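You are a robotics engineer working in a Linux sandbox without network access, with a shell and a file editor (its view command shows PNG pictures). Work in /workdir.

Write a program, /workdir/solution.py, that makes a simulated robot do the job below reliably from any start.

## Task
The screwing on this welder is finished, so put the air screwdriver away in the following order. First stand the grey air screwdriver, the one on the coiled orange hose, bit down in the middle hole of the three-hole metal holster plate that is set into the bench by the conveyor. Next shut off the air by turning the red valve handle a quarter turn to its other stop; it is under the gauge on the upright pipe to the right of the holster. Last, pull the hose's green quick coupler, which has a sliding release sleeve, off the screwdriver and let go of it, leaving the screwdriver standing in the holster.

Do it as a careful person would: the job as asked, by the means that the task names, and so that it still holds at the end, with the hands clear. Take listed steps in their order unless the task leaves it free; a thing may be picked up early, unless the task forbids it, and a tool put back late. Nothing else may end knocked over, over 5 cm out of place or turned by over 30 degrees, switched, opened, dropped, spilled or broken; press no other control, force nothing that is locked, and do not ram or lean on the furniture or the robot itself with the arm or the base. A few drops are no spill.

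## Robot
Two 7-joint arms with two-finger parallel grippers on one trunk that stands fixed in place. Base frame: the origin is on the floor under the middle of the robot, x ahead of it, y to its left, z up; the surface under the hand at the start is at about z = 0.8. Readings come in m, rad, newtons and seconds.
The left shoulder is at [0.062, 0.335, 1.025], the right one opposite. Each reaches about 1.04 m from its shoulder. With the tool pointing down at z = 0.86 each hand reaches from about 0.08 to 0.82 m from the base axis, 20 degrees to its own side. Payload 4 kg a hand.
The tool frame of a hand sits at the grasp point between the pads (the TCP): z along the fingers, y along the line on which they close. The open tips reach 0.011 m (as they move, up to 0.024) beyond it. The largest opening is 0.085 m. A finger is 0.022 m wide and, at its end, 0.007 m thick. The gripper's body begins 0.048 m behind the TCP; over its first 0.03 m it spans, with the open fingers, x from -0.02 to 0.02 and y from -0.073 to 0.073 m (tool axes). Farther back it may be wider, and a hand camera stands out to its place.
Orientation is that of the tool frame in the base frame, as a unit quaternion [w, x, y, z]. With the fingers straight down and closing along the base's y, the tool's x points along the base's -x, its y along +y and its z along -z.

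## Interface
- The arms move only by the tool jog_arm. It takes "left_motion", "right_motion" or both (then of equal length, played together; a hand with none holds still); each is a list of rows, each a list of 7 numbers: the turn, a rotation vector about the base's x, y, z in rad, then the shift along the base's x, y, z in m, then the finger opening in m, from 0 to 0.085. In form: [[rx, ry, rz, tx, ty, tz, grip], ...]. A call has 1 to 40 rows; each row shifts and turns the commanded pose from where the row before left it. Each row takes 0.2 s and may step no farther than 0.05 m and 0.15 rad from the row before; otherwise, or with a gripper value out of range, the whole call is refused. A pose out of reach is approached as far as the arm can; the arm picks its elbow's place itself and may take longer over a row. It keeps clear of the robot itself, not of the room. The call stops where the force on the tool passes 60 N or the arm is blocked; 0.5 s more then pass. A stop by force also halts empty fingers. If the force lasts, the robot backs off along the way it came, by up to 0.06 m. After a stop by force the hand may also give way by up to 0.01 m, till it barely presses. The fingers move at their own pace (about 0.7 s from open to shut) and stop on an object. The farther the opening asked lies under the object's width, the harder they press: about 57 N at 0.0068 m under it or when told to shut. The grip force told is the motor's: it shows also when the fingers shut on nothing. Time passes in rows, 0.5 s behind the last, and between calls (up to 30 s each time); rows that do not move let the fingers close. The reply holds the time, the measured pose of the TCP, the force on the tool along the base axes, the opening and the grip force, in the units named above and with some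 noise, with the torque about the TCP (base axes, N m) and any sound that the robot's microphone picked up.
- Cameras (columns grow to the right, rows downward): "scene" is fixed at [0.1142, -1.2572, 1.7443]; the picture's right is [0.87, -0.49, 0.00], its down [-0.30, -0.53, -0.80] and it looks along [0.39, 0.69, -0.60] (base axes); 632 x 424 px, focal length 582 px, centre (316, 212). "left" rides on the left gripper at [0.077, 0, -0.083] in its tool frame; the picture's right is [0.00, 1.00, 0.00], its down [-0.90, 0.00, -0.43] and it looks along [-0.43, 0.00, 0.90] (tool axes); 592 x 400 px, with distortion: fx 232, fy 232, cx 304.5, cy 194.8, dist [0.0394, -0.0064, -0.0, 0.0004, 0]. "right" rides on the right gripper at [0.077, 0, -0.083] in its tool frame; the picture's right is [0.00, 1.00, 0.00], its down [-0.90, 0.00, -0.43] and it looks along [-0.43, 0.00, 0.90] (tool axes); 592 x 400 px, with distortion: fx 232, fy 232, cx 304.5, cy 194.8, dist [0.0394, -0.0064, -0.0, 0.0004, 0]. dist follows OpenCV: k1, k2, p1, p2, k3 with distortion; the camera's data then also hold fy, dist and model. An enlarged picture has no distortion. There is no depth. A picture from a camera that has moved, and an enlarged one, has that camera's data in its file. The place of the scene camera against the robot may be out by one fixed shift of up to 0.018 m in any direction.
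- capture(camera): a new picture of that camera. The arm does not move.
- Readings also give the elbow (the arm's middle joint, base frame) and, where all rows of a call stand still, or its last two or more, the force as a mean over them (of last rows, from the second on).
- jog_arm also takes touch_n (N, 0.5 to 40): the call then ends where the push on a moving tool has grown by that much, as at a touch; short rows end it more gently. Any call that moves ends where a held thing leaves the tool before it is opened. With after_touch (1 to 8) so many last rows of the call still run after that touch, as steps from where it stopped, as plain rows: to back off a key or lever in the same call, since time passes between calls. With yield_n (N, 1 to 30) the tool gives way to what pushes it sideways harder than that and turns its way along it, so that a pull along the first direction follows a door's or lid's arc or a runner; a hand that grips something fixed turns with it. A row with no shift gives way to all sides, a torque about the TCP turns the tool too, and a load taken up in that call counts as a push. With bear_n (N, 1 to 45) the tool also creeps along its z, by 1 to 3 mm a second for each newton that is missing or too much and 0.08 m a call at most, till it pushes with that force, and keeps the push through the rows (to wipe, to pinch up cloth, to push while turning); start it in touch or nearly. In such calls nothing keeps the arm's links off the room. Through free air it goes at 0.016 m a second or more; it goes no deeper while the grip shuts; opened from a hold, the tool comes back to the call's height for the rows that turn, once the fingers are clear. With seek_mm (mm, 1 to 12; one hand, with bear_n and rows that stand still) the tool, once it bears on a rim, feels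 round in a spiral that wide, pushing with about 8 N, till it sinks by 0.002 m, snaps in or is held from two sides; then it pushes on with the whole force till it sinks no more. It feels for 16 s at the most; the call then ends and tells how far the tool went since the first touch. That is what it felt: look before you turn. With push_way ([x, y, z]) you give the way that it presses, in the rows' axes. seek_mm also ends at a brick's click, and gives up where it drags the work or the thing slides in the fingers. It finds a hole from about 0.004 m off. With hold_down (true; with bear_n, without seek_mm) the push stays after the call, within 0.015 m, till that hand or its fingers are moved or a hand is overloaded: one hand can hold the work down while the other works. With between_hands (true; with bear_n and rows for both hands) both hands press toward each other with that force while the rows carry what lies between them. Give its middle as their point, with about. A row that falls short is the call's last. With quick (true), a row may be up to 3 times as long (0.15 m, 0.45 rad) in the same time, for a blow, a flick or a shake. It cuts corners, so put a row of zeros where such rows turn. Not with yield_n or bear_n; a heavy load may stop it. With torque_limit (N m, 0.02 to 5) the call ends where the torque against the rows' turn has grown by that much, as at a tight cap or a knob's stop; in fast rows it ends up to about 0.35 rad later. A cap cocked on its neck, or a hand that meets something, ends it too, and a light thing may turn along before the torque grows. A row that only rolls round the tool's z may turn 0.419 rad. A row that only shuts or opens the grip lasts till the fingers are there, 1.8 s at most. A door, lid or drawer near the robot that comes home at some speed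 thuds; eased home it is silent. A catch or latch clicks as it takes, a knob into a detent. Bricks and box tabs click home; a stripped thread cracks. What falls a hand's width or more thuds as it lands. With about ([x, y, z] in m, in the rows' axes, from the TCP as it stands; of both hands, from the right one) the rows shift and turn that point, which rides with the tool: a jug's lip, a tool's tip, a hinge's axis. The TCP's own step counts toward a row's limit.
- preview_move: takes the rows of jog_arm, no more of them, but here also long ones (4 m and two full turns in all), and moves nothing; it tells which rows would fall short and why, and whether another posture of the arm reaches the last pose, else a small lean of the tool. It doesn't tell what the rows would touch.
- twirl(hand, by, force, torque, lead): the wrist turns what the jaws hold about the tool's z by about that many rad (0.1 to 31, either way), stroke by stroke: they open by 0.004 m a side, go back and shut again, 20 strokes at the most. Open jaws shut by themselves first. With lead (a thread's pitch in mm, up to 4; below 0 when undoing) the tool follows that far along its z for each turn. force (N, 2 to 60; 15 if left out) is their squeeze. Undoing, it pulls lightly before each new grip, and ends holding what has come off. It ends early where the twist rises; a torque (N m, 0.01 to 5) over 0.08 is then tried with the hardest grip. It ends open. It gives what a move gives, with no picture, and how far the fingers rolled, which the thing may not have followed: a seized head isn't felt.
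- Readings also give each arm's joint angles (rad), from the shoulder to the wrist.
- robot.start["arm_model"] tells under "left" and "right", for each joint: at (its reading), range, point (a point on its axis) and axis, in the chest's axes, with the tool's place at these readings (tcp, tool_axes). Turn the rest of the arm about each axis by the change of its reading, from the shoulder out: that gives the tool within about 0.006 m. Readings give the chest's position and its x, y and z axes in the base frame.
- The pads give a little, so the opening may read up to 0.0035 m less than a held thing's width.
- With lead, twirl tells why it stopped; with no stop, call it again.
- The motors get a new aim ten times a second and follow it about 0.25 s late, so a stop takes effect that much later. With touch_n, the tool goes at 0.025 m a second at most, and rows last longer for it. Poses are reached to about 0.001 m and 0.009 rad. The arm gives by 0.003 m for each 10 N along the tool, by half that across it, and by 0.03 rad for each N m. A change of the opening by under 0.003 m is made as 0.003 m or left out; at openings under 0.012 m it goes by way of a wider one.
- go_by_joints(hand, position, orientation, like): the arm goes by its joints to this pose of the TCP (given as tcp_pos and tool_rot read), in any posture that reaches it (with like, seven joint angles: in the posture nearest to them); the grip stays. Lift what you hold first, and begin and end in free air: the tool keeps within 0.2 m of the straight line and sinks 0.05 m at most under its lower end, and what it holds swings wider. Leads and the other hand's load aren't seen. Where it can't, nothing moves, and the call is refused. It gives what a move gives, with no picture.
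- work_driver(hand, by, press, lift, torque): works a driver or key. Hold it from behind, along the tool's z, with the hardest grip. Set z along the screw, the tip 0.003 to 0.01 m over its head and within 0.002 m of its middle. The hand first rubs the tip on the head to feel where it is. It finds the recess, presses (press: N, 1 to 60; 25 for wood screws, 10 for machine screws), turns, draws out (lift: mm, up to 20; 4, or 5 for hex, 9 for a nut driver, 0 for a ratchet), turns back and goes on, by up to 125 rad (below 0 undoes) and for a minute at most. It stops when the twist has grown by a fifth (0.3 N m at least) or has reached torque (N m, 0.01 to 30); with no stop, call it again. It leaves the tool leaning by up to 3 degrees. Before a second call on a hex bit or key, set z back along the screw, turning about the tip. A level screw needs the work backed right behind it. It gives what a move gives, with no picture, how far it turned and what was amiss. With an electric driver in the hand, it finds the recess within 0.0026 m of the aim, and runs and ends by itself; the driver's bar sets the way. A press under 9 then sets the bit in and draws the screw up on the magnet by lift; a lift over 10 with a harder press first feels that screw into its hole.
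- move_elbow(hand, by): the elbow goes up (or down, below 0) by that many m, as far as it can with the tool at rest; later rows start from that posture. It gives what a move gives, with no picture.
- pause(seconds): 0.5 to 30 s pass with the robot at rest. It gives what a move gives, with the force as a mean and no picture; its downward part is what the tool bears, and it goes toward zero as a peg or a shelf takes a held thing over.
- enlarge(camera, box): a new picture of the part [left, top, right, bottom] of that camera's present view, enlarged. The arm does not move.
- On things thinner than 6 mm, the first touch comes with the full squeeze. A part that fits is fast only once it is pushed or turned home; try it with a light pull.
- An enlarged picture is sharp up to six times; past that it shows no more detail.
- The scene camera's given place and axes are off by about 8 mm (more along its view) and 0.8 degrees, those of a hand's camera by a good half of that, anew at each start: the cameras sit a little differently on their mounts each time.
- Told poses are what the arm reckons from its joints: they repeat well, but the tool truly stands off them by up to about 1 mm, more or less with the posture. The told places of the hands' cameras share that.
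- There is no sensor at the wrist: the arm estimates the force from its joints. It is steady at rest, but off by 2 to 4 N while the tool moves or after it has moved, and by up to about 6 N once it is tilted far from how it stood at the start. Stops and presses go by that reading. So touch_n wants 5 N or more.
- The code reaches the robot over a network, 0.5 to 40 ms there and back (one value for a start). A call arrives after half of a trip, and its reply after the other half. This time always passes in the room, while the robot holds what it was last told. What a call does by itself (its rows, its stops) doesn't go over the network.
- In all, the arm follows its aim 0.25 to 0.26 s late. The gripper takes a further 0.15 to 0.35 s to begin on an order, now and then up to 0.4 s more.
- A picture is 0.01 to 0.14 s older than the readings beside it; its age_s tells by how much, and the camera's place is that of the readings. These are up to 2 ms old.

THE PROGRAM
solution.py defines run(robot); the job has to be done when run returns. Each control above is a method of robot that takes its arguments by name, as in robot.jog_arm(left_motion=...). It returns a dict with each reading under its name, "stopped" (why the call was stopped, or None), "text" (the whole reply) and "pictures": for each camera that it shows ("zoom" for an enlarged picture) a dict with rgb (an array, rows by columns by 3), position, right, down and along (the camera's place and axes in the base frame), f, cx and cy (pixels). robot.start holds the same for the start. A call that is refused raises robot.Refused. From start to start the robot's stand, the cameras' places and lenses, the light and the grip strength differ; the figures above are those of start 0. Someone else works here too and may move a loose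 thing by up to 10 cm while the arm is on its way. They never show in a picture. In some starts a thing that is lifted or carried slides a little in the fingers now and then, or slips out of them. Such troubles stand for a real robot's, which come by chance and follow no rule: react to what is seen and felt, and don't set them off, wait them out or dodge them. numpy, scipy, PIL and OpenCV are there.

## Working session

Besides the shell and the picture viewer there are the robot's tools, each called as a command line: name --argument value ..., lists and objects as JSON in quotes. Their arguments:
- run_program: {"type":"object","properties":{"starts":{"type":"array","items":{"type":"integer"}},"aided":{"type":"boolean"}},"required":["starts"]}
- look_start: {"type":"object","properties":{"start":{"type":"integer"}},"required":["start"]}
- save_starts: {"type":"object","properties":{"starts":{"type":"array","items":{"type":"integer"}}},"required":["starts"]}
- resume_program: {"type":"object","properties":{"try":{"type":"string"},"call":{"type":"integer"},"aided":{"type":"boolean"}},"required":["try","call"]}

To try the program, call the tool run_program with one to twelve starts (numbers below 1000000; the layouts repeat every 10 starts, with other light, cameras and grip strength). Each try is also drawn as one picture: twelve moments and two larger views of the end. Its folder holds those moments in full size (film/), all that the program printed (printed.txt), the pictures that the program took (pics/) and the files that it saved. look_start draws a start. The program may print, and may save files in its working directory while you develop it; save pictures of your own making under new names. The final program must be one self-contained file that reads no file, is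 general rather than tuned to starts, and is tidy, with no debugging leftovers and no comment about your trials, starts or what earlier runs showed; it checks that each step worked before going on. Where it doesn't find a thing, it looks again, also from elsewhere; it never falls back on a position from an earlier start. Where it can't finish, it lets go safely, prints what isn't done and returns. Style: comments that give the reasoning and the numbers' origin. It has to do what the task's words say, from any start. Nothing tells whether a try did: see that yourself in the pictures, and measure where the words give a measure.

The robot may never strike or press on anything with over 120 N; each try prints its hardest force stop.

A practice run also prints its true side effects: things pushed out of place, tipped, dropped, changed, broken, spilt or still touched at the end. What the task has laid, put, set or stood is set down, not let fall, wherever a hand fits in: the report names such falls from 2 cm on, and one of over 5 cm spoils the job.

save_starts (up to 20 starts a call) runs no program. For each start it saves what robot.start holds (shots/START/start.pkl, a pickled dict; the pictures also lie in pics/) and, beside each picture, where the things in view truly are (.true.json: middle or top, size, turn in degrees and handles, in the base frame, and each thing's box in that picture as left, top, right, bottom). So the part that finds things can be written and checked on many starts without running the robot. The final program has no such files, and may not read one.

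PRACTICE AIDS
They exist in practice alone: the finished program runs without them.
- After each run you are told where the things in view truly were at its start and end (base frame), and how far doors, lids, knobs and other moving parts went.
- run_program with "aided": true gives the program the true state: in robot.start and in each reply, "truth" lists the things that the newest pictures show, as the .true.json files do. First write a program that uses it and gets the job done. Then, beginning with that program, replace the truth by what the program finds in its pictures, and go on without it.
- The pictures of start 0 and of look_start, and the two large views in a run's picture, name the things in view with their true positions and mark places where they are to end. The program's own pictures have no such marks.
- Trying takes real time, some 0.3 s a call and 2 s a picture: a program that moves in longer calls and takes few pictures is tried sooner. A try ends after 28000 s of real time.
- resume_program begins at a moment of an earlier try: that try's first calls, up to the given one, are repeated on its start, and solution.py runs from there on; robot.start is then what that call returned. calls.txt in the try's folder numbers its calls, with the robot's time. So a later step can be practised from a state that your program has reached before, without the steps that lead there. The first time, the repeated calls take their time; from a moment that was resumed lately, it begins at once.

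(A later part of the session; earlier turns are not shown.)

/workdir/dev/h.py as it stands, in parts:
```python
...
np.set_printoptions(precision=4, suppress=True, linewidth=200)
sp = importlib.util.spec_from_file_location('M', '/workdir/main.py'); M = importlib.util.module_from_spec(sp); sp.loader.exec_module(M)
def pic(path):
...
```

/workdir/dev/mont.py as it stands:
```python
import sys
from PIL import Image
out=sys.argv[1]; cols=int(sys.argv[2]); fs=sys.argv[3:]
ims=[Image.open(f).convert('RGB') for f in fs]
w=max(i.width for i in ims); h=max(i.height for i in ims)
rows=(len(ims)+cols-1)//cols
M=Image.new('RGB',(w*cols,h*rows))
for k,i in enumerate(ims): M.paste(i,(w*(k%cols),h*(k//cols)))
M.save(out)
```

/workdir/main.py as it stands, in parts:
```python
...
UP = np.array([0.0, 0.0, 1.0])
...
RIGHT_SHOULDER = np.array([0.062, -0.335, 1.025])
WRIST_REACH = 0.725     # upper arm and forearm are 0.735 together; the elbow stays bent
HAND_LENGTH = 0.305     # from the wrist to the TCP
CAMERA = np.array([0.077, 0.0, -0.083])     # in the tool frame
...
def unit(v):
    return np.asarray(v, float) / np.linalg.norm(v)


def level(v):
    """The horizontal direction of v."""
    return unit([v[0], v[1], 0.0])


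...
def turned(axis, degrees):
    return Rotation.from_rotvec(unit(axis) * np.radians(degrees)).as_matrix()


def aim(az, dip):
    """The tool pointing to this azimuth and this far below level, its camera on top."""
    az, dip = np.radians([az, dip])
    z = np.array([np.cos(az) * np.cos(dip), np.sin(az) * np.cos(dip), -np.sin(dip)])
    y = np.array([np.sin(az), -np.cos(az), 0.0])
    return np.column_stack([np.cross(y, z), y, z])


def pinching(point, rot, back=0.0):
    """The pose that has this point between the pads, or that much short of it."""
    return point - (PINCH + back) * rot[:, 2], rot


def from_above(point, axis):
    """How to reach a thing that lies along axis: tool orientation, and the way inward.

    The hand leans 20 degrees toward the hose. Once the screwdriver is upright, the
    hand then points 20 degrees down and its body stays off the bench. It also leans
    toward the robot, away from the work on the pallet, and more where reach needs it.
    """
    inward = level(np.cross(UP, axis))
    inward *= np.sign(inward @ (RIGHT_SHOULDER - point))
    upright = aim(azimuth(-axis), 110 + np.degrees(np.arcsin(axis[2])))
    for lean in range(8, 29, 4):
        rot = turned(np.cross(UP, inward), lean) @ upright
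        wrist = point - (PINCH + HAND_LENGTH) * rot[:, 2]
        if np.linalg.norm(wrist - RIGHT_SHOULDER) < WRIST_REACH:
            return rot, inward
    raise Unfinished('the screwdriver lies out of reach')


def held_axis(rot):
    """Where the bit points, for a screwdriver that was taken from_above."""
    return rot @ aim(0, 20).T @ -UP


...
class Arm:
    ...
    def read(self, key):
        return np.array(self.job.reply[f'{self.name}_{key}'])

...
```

run_program --starts '[0,3,10,17,8]' --aided true

```text
start 0: the program ran to its end; ended at 212 s after 116 calls; force stops 0; side effects: none; picture: runs/016_start0/film.png
truly, at the start (base frame, m): air screwdriver middle [0.74, -0.181, 0.819], turned 23.0 degrees; red air valve middle [0.586, -0.703, 0.94], turned to 90.0 degrees (shut 0.0, open 90.0); green quick coupler middle [0.787, -0.28, 0.818], turned 23.0 degrees; first spare panel lamp wire connector middle [0.26, -0.588, 1.009], turned -117.0 degrees; first spare panel arc force wire connector middle [0.277, -0.635, 1.054], turned -136.0 degrees; first spare panel lamp twisted wires middle [0.257, -0.622, 1.002]; hex bolt middle [0.545, 0.345, 0.808], turned -109.0 degrees; brass nut middle [0.54, 0.33, 0.807], turned -80.0 degrees; first spare panel arc force twisted wires middle [0.265, -0.65, 1.018]; brass nut middle [0.569, 0.353, 0.807], turned 172.0 degrees; hex bolt middle [0.56, 0.325, 0.808], turned -74.0 degrees; red bolt tray middle [0.569, 0.338, 0.811], turned -91.0 degrees; hex bolt middle [0.58, 0.346, 0.808], turned 155.0 degrees; hex bolt middle [0.595, 0.335, 0.808], turned 149.0 degrees; first spare panel current twisted wires middle [0.231, -0.666, 1.015]; spare black air screwdriver middle [0.634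, 0.476, 0.821], turned 0.0 degrees
truly, at the end (base frame, m): air screwdriver middle [0.619, -0.497, 0.835], turned 95.0 degrees; driver holster top [0.62, -0.495, 0.755], turned -90.0 degrees; red air valve middle [0.586, -0.75, 0.987], turned to -0.0 degrees (shut 0.0, open 90.0); green quick coupler middle [0.762, -0.237, 0.813], turned -15.0 degrees; first spare panel lamp wire connector middle [0.26, -0.588, 1.009], turned -117.0 degrees; first spare panel arc force wire connector middle [0.277, -0.635, 1.054], turned -136.0 degrees; brass nut middle [0.54, 0.33, 0.807], turned -80.0 degrees; hex bolt middle [0.545, 0.345, 0.808], turned -109.0 degrees; hex bolt middle [0.56, 0.325, 0.808], turned -74.0 degrees; red bolt tray middle [0.569, 0.338, 0.811], turned -91.0 degrees; hex bolt middle [0.58, 0.346, 0.808], turned 155.0 degrees; brass nut middle [0.569, 0.353, 0.807], turned 172.0 degrees; hex bolt middle [0.595, 0.335, 0.808], turned 149.0 degrees; first spare panel lamp twisted wires middle [0.257, -0.622, 1.002]; first spare panel arc force twisted wires middle [0.265, -0.65, 1.018]; spade terminal middle [0.607, 0.263, 0.803], turned 135.0 degrees
truly, parts that move: red air valve turns from 0 (shut) to 90 (open) degrees: 90 at the start, -0 to 90 on the way, -0 at the end; bare chassis fan rotor turns from 0 (shut) to 360 (open) degrees: -0 at the start, -0 to -0 on the way, -0 at the end; bare chassis breaker toggle turns from -25 (shut) to 25 (open) degrees: -25 at the start, -25 to -25 on the way, -25 at the end; right pallet stop turns from 0 (shut) to 175 (open) degrees: -0 at the start, -0 to -0 on the way, -0 at the end; coupler sleeve slides from 0 (shut) to 4 (open) mm: -0 at the start, -0 to 4 on the way, -0 at the end; driver direction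 switch turns from 0 (shut) to 90 (open) degrees: 0 at the start, 0 to 0 on the way, 0 at the end; current knob turns from -135 (shut) to 135 (open) degrees: 0 at the start, 0 to 0 on the way, 0 at the end; arc force knob turns from -135 (shut) to 135 (open) degrees: 0 at the start, 0 to 0 on the way, 0 at the end

start 3: the program ran to its end; ended at 254 s after 134 calls; force stops 0; side effects: none; picture: runs/016_start3/film.png
truly, at the start (base frame, m): air screwdriver middle [0.74, -0.181, 0.819], turned 23.0 degrees; driver holster top [0.62, -0.495, 0.755], turned -90.0 degrees; red air valve middle [0.586, -0.703, 0.94], turned to 90.0 degrees (shut 0.0, open 90.0); green quick coupler middle [0.787, -0.28, 0.818], turned 23.0 degrees; first spare panel lamp wire connector middle [0.26, -0.588, 1.009], turned -117.0 degrees; first spare panel arc force wire connector middle [0.277, -0.635, 1.054], turned -136.0 degrees; first spare panel lamp twisted wires middle [0.257, -0.622, 1.002]; first spare panel arc force twisted wires middle [0.265, -0.65, 1.018]; current twisted wires middle [0.82, -0.128, 1.015]; current knob middle [0.787, -0.146, 0.96], turned to 0.0 degrees (shut -135.0, open 135.0); lamp wire connector middle [0.845, -0.048, 1.009], turned -113.0 degrees; first spare panel current twisted wires middle [0.231, -0.666, 1.015]; lamp twisted wires middle [0.843, -0.082, 1.002]; current wire connector middle [0.819, -0.164, 1.022], turned -105.0 degrees; first spare panel meter twisted wires middle [0.29, -0.71, 1.044]; arc force wire connector middle [0.865, -0.094, 1.054], turned -132.0 degrees
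truly, at the end (base frame, m): air screwdriver middle [0.621, -0.497, 0.835], turned 94.0 degrees; driver holster top [0.62, -0.495, 0.755], turned -90.0 degrees; red air valve middle [0.586, -0.75, 0.987], turned to -0.0 degrees (shut 0.0, open 90.0); green quick coupler middle [0.769, -0.235, 0.813], turned -18.0 degrees; brass nut middle [0.54, 0.33, 0.807], turned -80.0 degrees; hex bolt middle [0.545, 0.345, 0.808], turned -109.0 degrees; hex bolt middle [0.56, 0.325, 0.808], turned -74.0 degrees; red bolt tray middle [0.569, 0.338, 0.811], turned -91.0 degrees; hex bolt middle [0.58, 0.346, 0.808], turned 155.0 degrees; brass nut middle [0.569, 0.353, 0.807], turned 172.0 degrees; hex bolt middle [0.595, 0.335, 0.808], turned 149.0 degrees; spade terminal middle [0.607, 0.263, 0.803], turned 135.0 degrees; driver direction switch middle [0.623, -0.47, 0.89], turned to 0.0 degrees (shut 0.0, open 90.0); bare chassis fan rotor middle [0.434, -0.626, 0.923], turned to -0.0 degrees (shut 0.0, open 360.0); sleeved lead connector middle [0.612, 0.189, 0.803], turned 163.0 degrees; fan rotor middle [0.806, 0.173, 0.923], turned to -0.0 degrees (shut 0.0, open 360.0)
truly, parts that move: red air valve turns from 0 (shut) to 90 (open) degrees: 90 at the start, -0 to 90 on the way, -0 at the end; current knob turns from -135 (shut) to 135 (open) degrees: 0 at the start, 0 to 0 on the way, 0 at the end; bare chassis fan rotor turns from 0 (shut) to 360 (open) degrees: -0 at the start, -0 to -0 on the way, -0 at the end; fan rotor turns from 0 (shut) to 360 (open) degrees: -0 at the start, -0 to -0 on the way, -0 at the end; bare chassis breaker toggle turns from -25 (shut) to 25 (open) degrees: -25 at the start, -25 to -25 on the way, -25 at the end; right pallet stop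 turns from 0 (shut) to 175 (open) degrees: -0 at the start, -0 to -0 on the way, -0 at the end; driver direction switch turns from 0 (shut) to 90 (open) degrees: 0 at the start, 0 to 0 on the way, 0 at the end; coupler sleeve slides from 0 (shut) to 4 (open) mm: -0 at the start, -0 to 4 on the way, -0 at the end

start 10: the program ran to its end; ended at 261 s after 138 calls; force stops 0; side effects: none; picture: runs/016_start10/film.png
truly, at the start (base frame, m): air screwdriver middle [0.74, -0.181, 0.819], turned 23.0 degrees; driver holster top [0.62, -0.495, 0.755], turned -90.0 degrees; red air valve middle [0.586, -0.703, 0.94], turned to 90.0 degrees (shut 0.0, open 90.0); green quick coupler middle [0.788, -0.28, 0.818], turned 23.0 degrees; first spare panel lamp wire connector middle [0.26, -0.588, 1.009], turned -117.0 degrees; first spare panel arc force wire connector middle [0.278, -0.635, 1.054], turned -136.0 degrees; first spare panel lamp twisted wires middle [0.257, -0.622, 1.002]; first spare panel arc force twisted wires middle [0.265, -0.649, 1.018]; first spare panel current twisted wires middle [0.231, -0.666, 1.015]; first spare panel meter twisted wires middle [0.29, -0.71, 1.044]; bare chassis fan rotor middle [0.434, -0.626, 0.923], turned to -0.0 degrees (shut 0.0, open 360.0); first spare panel current wire connector middle [0.227, -0.702, 1.022], turned -109.0 degrees; first spare panel arc force knob middle [0.264, -0.682, 0.96], turned to 0.0 degrees (shut -135.0, open 135.0); first spare panel current knob middle [0.197, -0.682, 0.96], turned to 0.0 degrees (shut -135.0, open 135.0); hex bolt middle [0.545, 0.345, 0.808], turned -109.0 degrees; brass nut middle [0.54, 0.33, 0.807], turned -80.0 degrees
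truly, at the end (base frame, m): air screwdriver middle [0.621, -0.498, 0.835], turned 109.0 degrees; driver holster top [0.62, -0.495, 0.755], turned -90.0 degrees; red air valve middle [0.586, -0.75, 0.987], turned to -0.0 degrees (shut 0.0, open 90.0); green quick coupler middle [0.766, -0.237, 0.813], turned -16.0 degrees; first spare panel lamp wire connector middle [0.26, -0.588, 1.009], turned -117.0 degrees; first spare panel arc force wire connector middle [0.278, -0.635, 1.054], turned -136.0 degrees; brass nut middle [0.54, 0.33, 0.807], turned -80.0 degrees; hex bolt middle [0.545, 0.345, 0.808], turned -109.0 degrees; hex bolt middle [0.56, 0.325, 0.808], turned -74.0 degrees; red bolt tray middle [0.569, 0.338, 0.811], turned -91.0 degrees; hex bolt middle [0.58, 0.346, 0.808], turned 155.0 degrees; brass nut middle [0.569, 0.353, 0.807], turned 172.0 degrees; first spare panel lamp twisted wires middle [0.257, -0.622, 1.002]; hex bolt middle [0.595, 0.335, 0.808], turned 149.0 degrees; first spare panel arc force twisted wires middle [0.265, -0.649, 1.018]; spade terminal middle [0.607, 0.263, 0.803], turned 135.0 degrees
truly, parts that move: red air valve turns from 0 (shut) to 90 (open) degrees: 90 at the start, -0 to 90 on the way, -0 at the end; bare chassis fan rotor turns from 0 (shut) to 360 (open) degrees: -0 at the start, -0 to -0 on the way, -0 at the end; first spare panel arc force knob turns from -135 (shut) to 135 (open) degrees: 0 at the start, 0 to 0 on the way, 0 at the end; first spare panel current knob turns from -135 (shut) to 135 (open) degrees: 0 at the start, 0 to 0 on the way, 0 at the end; bare chassis breaker toggle turns from -25 (shut) to 25 (open) degrees: -25 at the start, -25 to -25 on the way, -25 at the end; right pallet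 stop turns from 0 (shut) to 175 (open) degrees: -0 at the start, -0 to -0 on the way, -0 at the end; driver direction switch turns from 0 (shut) to 90 (open) degrees: 0 at the start, 0 to 1.9 on the way, 0.2 at the end; coupler sleeve slides from 0 (shut) to 4 (open) mm: -0 at the start, -0 to 4 on the way, -0 at the end

start 17: the program ran to its end; ended at 94 s after 51 calls; force stops 0; side effects: none; picture: runs/016_start17/film.png
truly, at the start (base frame, m): air screwdriver middle [0.74, -0.081, 0.819], turned 23.0 degrees; driver holster top [0.62, -0.395, 0.755], turned -90.0 degrees; red air valve middle [0.586, -0.603, 0.94], turned to 90.0 degrees (shut 0.0, open 90.0); green quick coupler middle [0.788, -0.18, 0.818], turned 23.0 degrees; first spare panel arc force wire connector middle [0.278, -0.535, 1.054], turned -136.0 degrees; first spare panel lamp wire connector middle [0.26, -0.488, 1.009], turned -117.0 degrees; first spare panel arc force twisted wires middle [0.265, -0.549, 1.018]; first spare panel lamp twisted wires middle [0.257, -0.522, 1.002]; first spare panel meter twisted wires middle [0.29, -0.61, 1.044]; first spare panel current twisted wires middle [0.231, -0.566, 1.015]; first spare panel current wire connector middle [0.227, -0.602, 1.022], turned -109.0 degrees; first spare panel arc force knob middle [0.264, -0.582, 0.96], turned to 0.0 degrees (shut -135.0, open 135.0); first spare panel meter wire connector middle [0.367, -0.687, 1.06], turned 164.0 degrees; first spare panel current knob middle [0.197, -0.582, 0.96], turned to 0.0 degrees (shut -135.0, open 135.0); bare chassis fan rotor middle [0.434, -0.526, 0.923], turned to -0.0 degrees (shut 0.0, open 360.0); front panel middle [0.23, -0.562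, 0.905], turned -90.0 degrees
truly, at the end (base frame, m): air screwdriver middle [0.816, -0.498, 0.226], turned 49.0 degrees; driver holster top [0.62, -0.395, 0.755], turned -90.0 degrees; red air valve middle [0.586, -0.603, 0.94], turned to 90.0 degrees (shut 0.0, open 90.0); green quick coupler middle [0.787, -0.512, 0.331], turned 49.0 degrees; first spare panel arc force wire connector middle [0.278, -0.535, 1.054], turned -136.0 degrees; first spare panel lamp wire connector middle [0.26, -0.488, 1.009], turned -117.0 degrees; first spare panel lamp twisted wires middle [0.257, -0.522, 1.002]; first spare panel arc force twisted wires middle [0.265, -0.549, 1.018]; first spare panel meter twisted wires middle [0.29, -0.61, 1.044]; bare chassis fan rotor middle [0.434, -0.526, 0.923], turned to -0.0 degrees (shut 0.0, open 360.0); first spare panel current twisted wires middle [0.231, -0.566, 1.015]; gauge needle middle [0.588, -0.644, 1.079], turned to 162.0 degrees (shut 0.0, open 163.0); first spare panel current wire connector middle [0.227, -0.602, 1.022], turned -109.0 degrees; first spare panel meter wire connector middle [0.367, -0.687, 1.06], turned 164.0 degrees; first spare panel arc force knob middle [0.264, -0.582, 0.96], turned to 0.0 degrees (shut -135.0, open 135.0); sleeved lead connector middle [0.612, 0.29, 0.803], turned 162.0 degrees
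truly, parts that move: red air valve turns from 0 (shut) to 90 (open) degrees: 90 at the start, 90 to 90 on the way, 90 at the end; first spare panel arc force knob turns from -135 (shut) to 135 (open) degrees: 0 at the start, 0 to 0 on the way, 0 at the end; first spare panel current knob turns from -135 (shut) to 135 (open) degrees: 0 at the start, 0 to 0 on the way, 0 at the end; bare chassis fan rotor turns from 0 (shut) to 360 (open) degrees: -0 at the start, -0 to -0 on the way, -0 at the end; gauge needle turns from 0 (shut) to 163 (open) degrees: 162 at the start, 162 to 162 on the way, 162 at the end; bare chassis breaker toggle turns from -25 (shut) to 25 (open) degrees: -25 at the start, -25 to -25 on the way, -25 at the end; right pallet stop turns from 0 (shut) to 175 (open) degrees: -0 at the start, -0 to -0 on the way, -0 at the end; driver direction switch turns from 0 (shut) to 90 (open) degrees: 0 at the start, 0 to 0.1 on the way, 0.1 at the end

start 8: the program ran to its end; ended at 137 s after 86 calls; force stops 0; side effects: none; picture: runs/016_start8/film.png
truly, at the start (base frame, m): air screwdriver middle [0.74, -0.131, 0.819], turned 23.0 degrees; driver holster top [0.62, -0.445, 0.755], turned -90.0 degrees; red air valve middle [0.586, -0.653, 0.94], turned to 90.0 degrees (shut 0.0, open 90.0); green quick coupler middle [0.787, -0.23, 0.818], turned 23.0 degrees; first spare panel arc force wire connector middle [0.277, -0.585, 1.054], turned -136.0 degrees; first spare panel lamp wire connector middle [0.26, -0.538, 1.009], turned -117.0 degrees; first spare panel lamp twisted wires middle [0.257, -0.572, 1.002]; first spare panel arc force twisted wires middle [0.265, -0.6, 1.018]; first spare panel meter twisted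 wires middle [0.29, -0.66, 1.044]; first spare panel current twisted wires middle [0.231, -0.616, 1.015]; first spare panel current wire connector middle [0.227, -0.652, 1.022], turned -109.0 degrees; bare chassis fan rotor middle [0.434, -0.576, 0.923], turned to -0.0 degrees (shut 0.0, open 360.0); brass nut middle [0.54, 0.38, 0.807], turned -80.0 degrees; hex bolt middle [0.545, 0.395, 0.808], turned -109.0 degrees; first spare panel meter wire connector middle [0.367, -0.737, 1.06], turned 164.0 degrees; hex bolt middle [0.56, 0.375, 0.808], turned -74.0 degrees
truly, at the end (base frame, m): air screwdriver middle [0.656, -0.433, 0.869], turned 85.0 degrees; driver holster top [0.62, -0.445, 0.755], turned -90.0 degrees; red air valve middle [0.586, -0.653, 0.94], turned to 90.0 degrees (shut 0.0, open 90.0); green quick coupler middle [0.703, -0.481, 0.956], turned 77.0 degrees; first spare panel arc force wire connector middle [0.277, -0.585, 1.054], turned -136.0 degrees; first spare panel lamp wire connector middle [0.26, -0.538, 1.009], turned -117.0 degrees; first spare panel lamp twisted wires middle [0.257, -0.572, 1.002]; first spare panel arc force twisted wires middle [0.265, -0.6, 1.018]; bare chassis fan rotor middle [0.434, -0.576, 0.923], turned to -0.0 degrees (shut 0.0, open 360.0); first spare panel meter twisted wires middle [0.29, -0.66, 1.044]; brass nut middle [0.54, 0.38, 0.807], turned -80.0 degrees; hex bolt middle [0.56, 0.375, 0.808], turned -74.0 degrees; hex bolt middle [0.545, 0.395, 0.808], turned -109.0 degrees; red bolt tray middle [0.569, 0.388, 0.811], turned -91.0 degrees; hex bolt middle [0.58, 0.396, 0.808], turned 155.0 degrees; hex bolt middle [0.595, 0.385, 0.808], turned 149.0 degrees
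truly, parts that move: red air valve turns from 0 (shut) to 90 (open) degrees: 90 at the start, 90 to 90 on the way, 90 at the end; bare chassis fan rotor turns from 0 (shut) to 360 (open) degrees: -0 at the start, -0 to -0 on the way, -0 at the end; right pallet stop turns from 0 (shut) to 175 (open) degrees: -0 at the start, -0 to -0 on the way, -0 at the end; bare chassis breaker toggle turns from -25 (shut) to 25 (open) degrees: -25 at the start, -25 to -25 on the way, -25 at the end; coupler sleeve slides from 0 (shut) to 4 (open) mm: -0 at the start, -0 to -0 on the way, -0 at the end; driver direction switch turns from 0 (shut) to 90 (open) degrees: 0 at the start, 0 to 0 on the way, 0 at the end; current knob turns from -135 (shut) to 135 (open) degrees: 0 at the start, 0 to 0 on the way, 0 at the end; arc force knob turns from -135 (shut) to 135 (open) degrees: 0 at the start, 0 to 0 on the way, 0 at the end
```

```bash
cd /workdir; for s in 3 10 17 8; do echo == $s;  sed -E "s/holster_driver\///; s/'//g; s/ +/ /g; s/array//g" runs/016_start$s/printed.txt | sed -n '/DROP/,/Done: standing/p' | grep -E "^ T|fit_dr|DROP|spot|Stopped|carry|stopped|set_grip" | cut -c1-150 | uniq | head -24; done; ls runs/016_start8/film; python dev/mont.py /tmp/a.png 2 $(ls runs/016_start8/pics/*right.png | sed -n '11,12p') $(ls runs/016_start17/pics/*right.png | sed -n '11,12p')
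```

```text
== 3
DROP at row 17
33 carry/_sab r 0.7121 -0.4123 0.9290 |F -0 -0 1 |w 0.0601 |j 0.1 1.1 1.0 0.7 -0.8 1.6 -1.0 |e 0.43 -0.29 1.23 [heard: thud, thud]
34 carry/_sab r 0.7121 -0.4123 0.9289 |F -0 -0 1 |w 0.0000 |j 0.1 1.1 1.0 0.7 -0.8 1.6 -1.0 |e 0.43 -0.29 1.23 
35 let_go/set_grip/_sab r 0.7121 -0.4123 0.9289 |F -0 -0 1 |w 0.0560 |j 0.1 1.1 1.0 0.7 -0.8 1.6 -1.0 |e 0.43 -0.29 1.23 
 T [0.763, -0.39, 0.802] -46.0 95 None
 > spot_driver (([ 0.7961, -0.468 , 0.818 ]), ([-0.4067, 0.9135, 0. ]))
 T [0.763, -0.39, 0.802] -46.0 95 None
 > fit_driver (([ 0.8097, -0.4708, 0.7955]), ([-25.4, 51.2, 4.6]), [{o: 0.62, b: 0.6, s: 0.91, h: 1.0}, {o: 0.62, b: 0.59, s: 0.97, h: 0.94}])
 T [0.763, -0.39, 0.802] -46.0 95 [0.808, -0.47, 0.794]
 > fit_driver (([ 0.8095, -0.4711, 0.7958]), ([-25.4, 51.2, 4.4]), [{o: 0.61, b: 0.6, s: 1.0, h: 0.0}])
 T [0.763, -0.39, 0.802] -46.0 95 [0.808, -0.47, 0.794]
 > fit_driver (([ 0.8091, -0.4702, 0.7951]), ([-25.7, 50.9, 5.8]), [{o: 0.54, b: 0.53, s: 0.99, h: 0.0}])
51 pick_up/set_grip/_sab r 0.7750 -0.4121 0.8121 |F 0 -1 1 |w 0.0360 |j -0.4 1.4 -0.2 0.3 -0.3 1.6 -0.7 |e 0.45 -0.48 1.10 
55 let_go/_sab r 0.7528 -0.2021 0.8304 |F 0 -1 -4 |w 0.0360 |j -0.0 1.2 -0.1 0.6 -0.3 1.4 -1.1 |e 0.45 -0.34 1.18 [stopped in row 5 (right hand): the 
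56 let_go/set_grip/_sab r 0.7529 -0.2034 0.8298 |F 1 -1 0 |w 0.0560 |j -0.0 1.2 -0.1 0.6 -0.3 1.4 -1.1 |e 0.45 -0.34 1.18 
 T [0.742, -0.181, 0.819] 22.0 90 None
 > spot_driver (([ 0.7843, -0.2645, 0.818 ]), ([-0.3584, 0.9336, 0. ]))
 T [0.742, -0.181, 0.819] 22.0 90 None
 > fit_driver (([ 0.7831, -0.2651, 0.8186]), ([-21.8, 53. , -0.1]), [{o: 0.55, b: 0.48, s: 0.91, h: 1.0}, {o: 0.57, b: 0.51, s: 0.96, h: 1.0}])
 T [0.742, -0.181, 0.819] 22.0 90 [0.781, -0.264, 0.818]
 > fit_driver (([ 0.7827, -0.2663, 0.8187]), ([-21.7, 53. , -0.2]), [{o: 0.51, b: 0.51, s: 1.0, h: 0.0}])
 T [0.742, -0.181, 0.819] 22.0 90 [0.781, -0.264, 0.818]
 > fit_driver (([ 0.7821, -0.2654, 0.8179]), ([-21.8, 53. , 0.6]), [{o: 0.48, b: 0.57, s: 0.99, h: 0.0}])
72 pick_up/set_grip/_sab r 0.7539 -0.2029 0.8304 |F -1 -1 4 |w 0.0356 |j -0.1 1.2 -0.4 0.6 -0.0 1.4 -1.2 |e 0.45 -0.36 1.18 
== 10
DROP at row 22
33 carry/_sab r 0.7123 -0.4576 0.9824 |F 2 -1 -0 |w 0.0595 |j 0.3 1.0 1.2 0.8 -0.6 1.5 -1.0 |e 0.41 -0.23 1.24 [heard: thud]
34 carry/_sab r 0.7123 -0.4576 0.9823 |F 2 -1 -0 |w 0.0000 |j 0.3 1.0 1.2 0.8 -0.6 1.5 -1.0 |e 0.41 -0.23 1.24 
35 let_go/set_grip/_sab r 0.7124 -0.4575 0.9824 |F 2 -1 -0 |w 0.0568 |j 0.3 1.0 1.2 0.8 -0.6 1.5 -1.0 |e 0.41 -0.23 1.24 
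 T [0.752, -0.466, 0.801] 24.0 92 None
 > spot_driver (([ 0.7903, -0.5373, 0.818 ]), ([-0.5 , 0.866, 0. ]))
 T [0.752, -0.466, 0.801] 24.0 92 None
 > fit_driver (([ 0.8014, -0.5411, 0.7987]), ([-28.7, 49.6, 1. ]), [{o: 0.56, b: 0.49, s: 0.91, h: 0.96}, {o: 0.59, b: 0.57, s: 0.92, h: 0.99}])
 T [0.752, -0.466, 0.801] 24.0 92 [0.801, -0.542, 0.798]
 > fit_driver (([ 0.8017, -0.5432, 0.7984]), ([-28.6, 49.6, 0.8]), [{o: 0.53, b: 0.56, s: 0.95, h: 0.0}])
 T [0.752, -0.466, 0.801] 24.0 92 [0.801, -0.542, 0.798]
 > fit_driver (([ 0.802 , -0.5415, 0.7963]), ([-29.2, 49.2, 2.6]), [{o: 0.5, b: 0.5, s: 0.94, h: 0.0}])
51 pick_up/set_grip/_sab r 0.7629 -0.4845 0.8113 |F 3 -0 0 |w 0.0360 |j -0.5 1.4 -0.4 0.3 -0.2 1.5 -0.5 |e 0.42 -0.53 1.10 
55 let_go/_sab r 0.7512 -0.1997 0.8312 |F 2 -1 -5 |w 0.0354 |j -0.0 1.2 -0.2 0.6 -0.2 1.4 -1.1 |e 0.45 -0.35 1.18 [stopped in row 5 (right hand): the 
56 let_go/set_grip/_sab r 0.7506 -0.2012 0.8306 |F 2 -0 -1 |w 0.0558 |j -0.0 1.2 -0.2 0.6 -0.2 1.4 -1.1 |e 0.45 -0.35 1.18 
 T [0.735, -0.184, 0.819] 24.0 90 None
 > spot_driver (([ 0.7763, -0.2649, 0.818 ]), ([-0.4067, 0.9135, 0. ]))
 T [0.735, -0.184, 0.819] 24.0 90 None
 > fit_driver (([ 0.776 , -0.2649, 0.818 ]), ([-23. , 52.5, -0.4]), [{o: 0.54, b: 0.45, s: 0.93, h: 1.0}, {o: 0.54, b: 0.48, s: 0.97, h: 1.0}])
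 T [0.735, -0.184, 0.819] 24.0 90 [0.775, -0.266, 0.818]
 > fit_driver (([ 0.7749, -0.2664, 0.8177]), ([-22.9, 52.5, -0.3]), [{o: 0.51, b: 0.48, s: 0.97, h: 0.0}])
 T [0.735, -0.184, 0.819] 24.0 90 [0.775, -0.266, 0.818]
 > fit_driver (([ 0.7751, -0.2652, 0.8158]), ([-23.5, 52.2, 1.4]), [{o: 0.45, b: 0.48, s: 0.95, h: 0.0}])
72 pick_up/set_grip/_sab r 0.7462 -0.2036 0.8299 |F 1 -2 2 |w 0.0360 |j -0.1 1.2 -0.4 0.6 -0.0 1.3 -1.2 |e 0.45 -0.37 1.18 
== 17
DROP at row 26
33 carry/_sab r 0.6937 -0.3800 1.0102 |F 3 -0 1 |w 0.0604 |j 0.7 1.0 1.2 1.0 -0.3 1.3 -1.2 |e 0.35 -0.11 1.24 [heard: thud, thud]
34 carry/_sab r 0.6937 -0.3800 1.0101 |F 2 -0 1 |w 0.0000 |j 0.7 1.0 1.2 1.0 -0.3 1.3 -1.2 |e 0.35 -0.11 1.24 
35 let_go/set_grip/_sab r 0.6937 -0.3800 1.0101 |F 2 -0 1 |w 0.0568 |j 0.7 1.0 1.2 1.0 -0.3 1.3 -1.2 |e 0.35 -0.11 1.24 
 T [0.816, -0.498, 0.226] 49.0 18 None
 > spot_driver None
 T [0.816, -0.498, 0.226] 49.0 18 None
 > spot_driver None
 T [0.816, -0.498, 0.226] 49.0 18 None
 > spot_driver None
 T [0.816, -0.498, 0.226] 49.0 18 None
 > spot_driver None
 T [0.816, -0.498, 0.226] 49.0 18 None
 > spot_driver None
Stopped: the screwdriver is not to be seen. Not done: standing the screwdriver in the holster; shutting off the air; pulling off the coupler.
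49 let_go/set_grip/_sab r 0.4494 -0.2993 1.2206 |F 2 0 2 |w 0.0564 |j -0.2 0.2 -0.3 1.1 0.1 1.8 -0.1 |e 0.13 -0.35 1.44 
== 8
DROP at row 31
33 carry/_sab r 0.6428 -0.4309 1.0245 |F 0 -3 -1 |w 0.0601 |j 1.0 1.1 1.5 1.5 -0.2 0.8 -1.2 |e 0.28 -0.02 1.20 [heard: thud]
34 carry/_sab r 0.6428 -0.4309 1.0244 |F 0 -4 -1 |w 0.0000 |j 1.0 1.1 1.5 1.5 -0.2 0.8 -1.2 |e 0.28 -0.02 1.20 
35 let_go/set_grip/_sab r 0.6428 -0.4309 1.0244 |F 0 -3 -1 |w 0.0561 |j 1.0 1.1 1.5 1.5 -0.2 0.8 -1.2 |e 0.28 -0.02 1.20 
 T [0.656, -0.433, 0.869] 85.0 31 None
 > spot_driver (([ 0.7819, -0.5055, 0.818 ]), ([-0.5446, -0.8387, 0. ]))
 T [0.656, -0.433, 0.869] 85.0 31 [0.694, -0.469, 0.944]
 > fit_driver (([ 0.7824, -0.5109, 0.8188]), ([-31.8, -47.7, -0.1]), [{o: 0.28, b: 0.19, s: 0.94, h: 0.0}, {o: 0.28, b: 0.23, s: 0.0, h: 0.0}])
45 let_go/set_grip/_sab r 0.6346 -0.4641 1.0628 |F 0 -3 -0 |w 0.0561 |j -0.1 0.4 -0.1 1.3 0.4 1.1 -0.8 |e 0.23 -0.36 1.41 
 T [0.656, -0.433, 0.869] 85.0 31 None
 > spot_driver (([ 0.7821, -0.5055, 0.818 ]), ([-0.5446, -0.8387, 0. ]))
 T [0.656, -0.433, 0.869] 85.0 31 [0.694, -0.469, 0.944]
 > fit_driver (([ 0.7827, -0.5102, 0.8186]), ([-32.1, -47.4, -0. ]), [{o: 0.27, b: 0.18, s: 0.96, h: 0.0}, {o: 0.28, b: 0.23, s: 0.0, h: 0.0}])
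54 let_go/set_grip/_sab r 0.6347 -0.4646 1.0624 |F -2 -2 0 |w 0.0561 |j -0.1 0.4 -0.1 1.4 0.4 1.0 -0.8 |e 0.23 -0.36 1.41 
 T [0.656, -0.433, 0.869] 85.0 31 None
 > spot_driver (([ 0.7825, -0.5055, 0.818 ]), ([-0.454, -0.891, 0. ]))
 T [0.656, -0.433, 0.869] 85.0 31 [0.694, -0.469, 0.944]
 > fit_driver (([ 0.7849, -0.5094, 0.8183]), ([-33.5, -46.5, 0.1]), [{o: 0.26, b: 0.21, s: 0.98, h: 0.0}, {o: 0.28, b: 0.27, s: 0.0, h: 0.0}])
63 let_go/set_grip/_sab r 0.6416 -0.4675 1.0627 |F -0 -3 -0 |w 0.0561 |j -0.1 0.5 -0.1 1.3 0.3 1.1 -0.8 |e 0.24 -0.36 1.40 
 T [0.656, -0.433, 0.869] 85.0 31 None
 > spot_driver (([ 0.7823, -0.5059, 0.818 ]), ([-0.5446, -0.8387, 0. ]))
 T [0.656, -0.433, 0.869] 85.0 31 [0.694, -0.469, 0.944]
 > fit_driver (([ 0.7824, -0.5102, 0.8188]), ([-31.7, -47.7, -0.4]), [{o: 0.26, b: 0.18, s: 0.95, h: 0.0}, {o: 0.28, b: 0.22, s: 0.0, h: 0.0}])
72 let_go/set_grip/_sab r 0.6347 -0.4645 1.0625 |F 0 -1 -1 |w 0.0561 |j -0.1 0.4 -0.1 1.3 0.4 1.0 -0.8 |e 0.23 -0.36 1.41 
00_0s.png
01_25s.png
02_30s.png
03_42s.png
04_58s.png
05_73s.png
06_80s.png
07_92s.png
08_104s.png
09_119s.png
10_126s.png
11_137s.png
```

View /tmp/a.png

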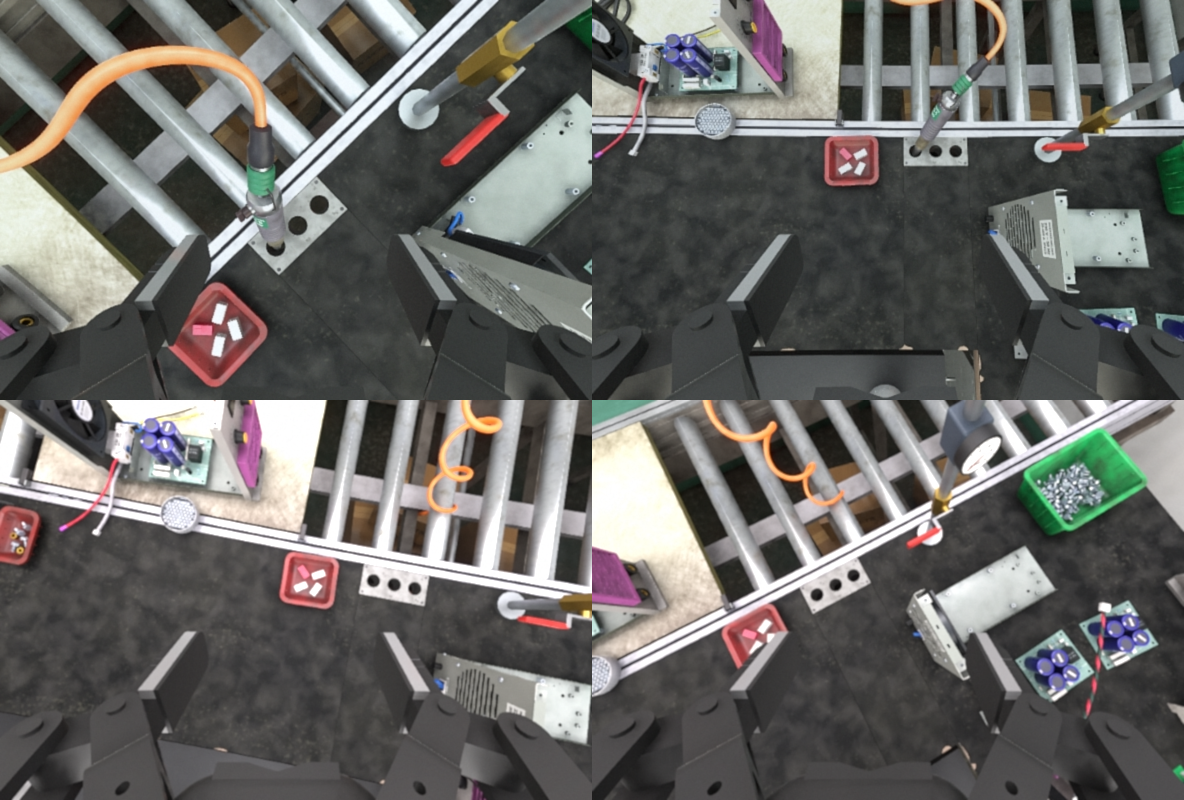

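```bash
cd /workdir; cp main.py dev/main_v1.py; python - <<'EOF'
s = open('main.py').read()
def swap(a, b, new):
    global s
    i = s.index(a); j = s.index(b, i)
    s = s[:i] + new + s[j:]
s = s.replace("HAND_LENGTH = 0.305     #", "HAND_LENGTH = 0.31      #").replace("WRIST_REACH = 0.725 ", "WRIST_REACH = 0.728 ")
swap("    inward = level(np.cross(UP, axis))", "        wrist = point", '''    # The fingers close level and across it. Standing, it has no such one direction, and
    # the one used at the holster decides.
    y = np.cross(UP, axis) + 0.2 * AT_HOLSTER[:, 1]
    y = unit(y - (y @ axis) * axis)
    inward = level(y) * np.sign(y @ (RIGHT_SHOULDER - point))
    upright = np.column_stack([-axis, y, np.cross(-axis, y)]) @ turned([0, 1, 0], -20)
    for lean in range(8, 33, 4):
        rot = turned(axis, lean * np.sign(inward @ y) * -1) @ upright
''')
open('main.py', 'w').write(s)
EOF
python - <<'EOF'
import numpy as np, re
src = open('/workdir/main.py').read().replace("def pinching(", "AT_HOLSTER = aim(-70, 20)\ndef pinching(")
N = {}; exec(src, N); O = {}; exec(open('/workdir/dev/main_v1.py').read(), O)
np.set_printoptions(precision=3, suppress=True)
for p, a in (([0.751,-0.195,0.818], [-0.39,0.92,0]), ([0.751,-0.095,0.818], [-0.39,0.92,0]), ([0.6,-0.3,0.818], [0.39,0.92,0]), ([0.6,-0.3,0.818], [-0.39,-0.92,0]), ([0.66,-0.48,0.88],[-0.36,0.36,-0.86])):
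    a = N['unit'](a); p = np.array(p)
    r, i = N['from_above'](p, a); r0, i0 = O['from_above'](p, a)
    print(r[:,2], r0[:,2], r[:,1], r0[:,1], i, i0, N['held_axis'](r) @ a)
EOF
```

```text
[-0.013  0.366 -0.931] [-0.013  0.366 -0.931] [-0.912 -0.386 -0.139] [-0.912 -0.386 -0.139] [-0.921 -0.39   0.   ] [-0.921 -0.39   0.   ] 1.0
[-0.013  0.366 -0.931] [-0.013  0.366 -0.931] [-0.912 -0.386 -0.139] [-0.912 -0.386 -0.139] [-0.921 -0.39   0.   ] [-0.921 -0.39   0.   ] 1.0
[ 0.254  0.264 -0.931] [ 0.254  0.264 -0.931] [-0.912  0.386 -0.139] [-0.912  0.386 -0.139] [-0.921  0.39   0.   ] [-0.921  0.39   0.   ] 1.0
[-0.013 -0.366 -0.931] [-0.013 -0.366 -0.931] [ 0.912 -0.386  0.139] [ 0.912 -0.386  0.139] [-0.921  0.39  -0.   ] [-0.921  0.39  -0.   ] 1.0
[ 0.471 -0.425 -0.773] [ 0.525 -0.373 -0.765] [-0.686 -0.728 -0.018] [-0.7   -0.7   -0.139] [-0.768 -0.64   0.   ] [-0.707 -0.707  0.   ] 1.0
```

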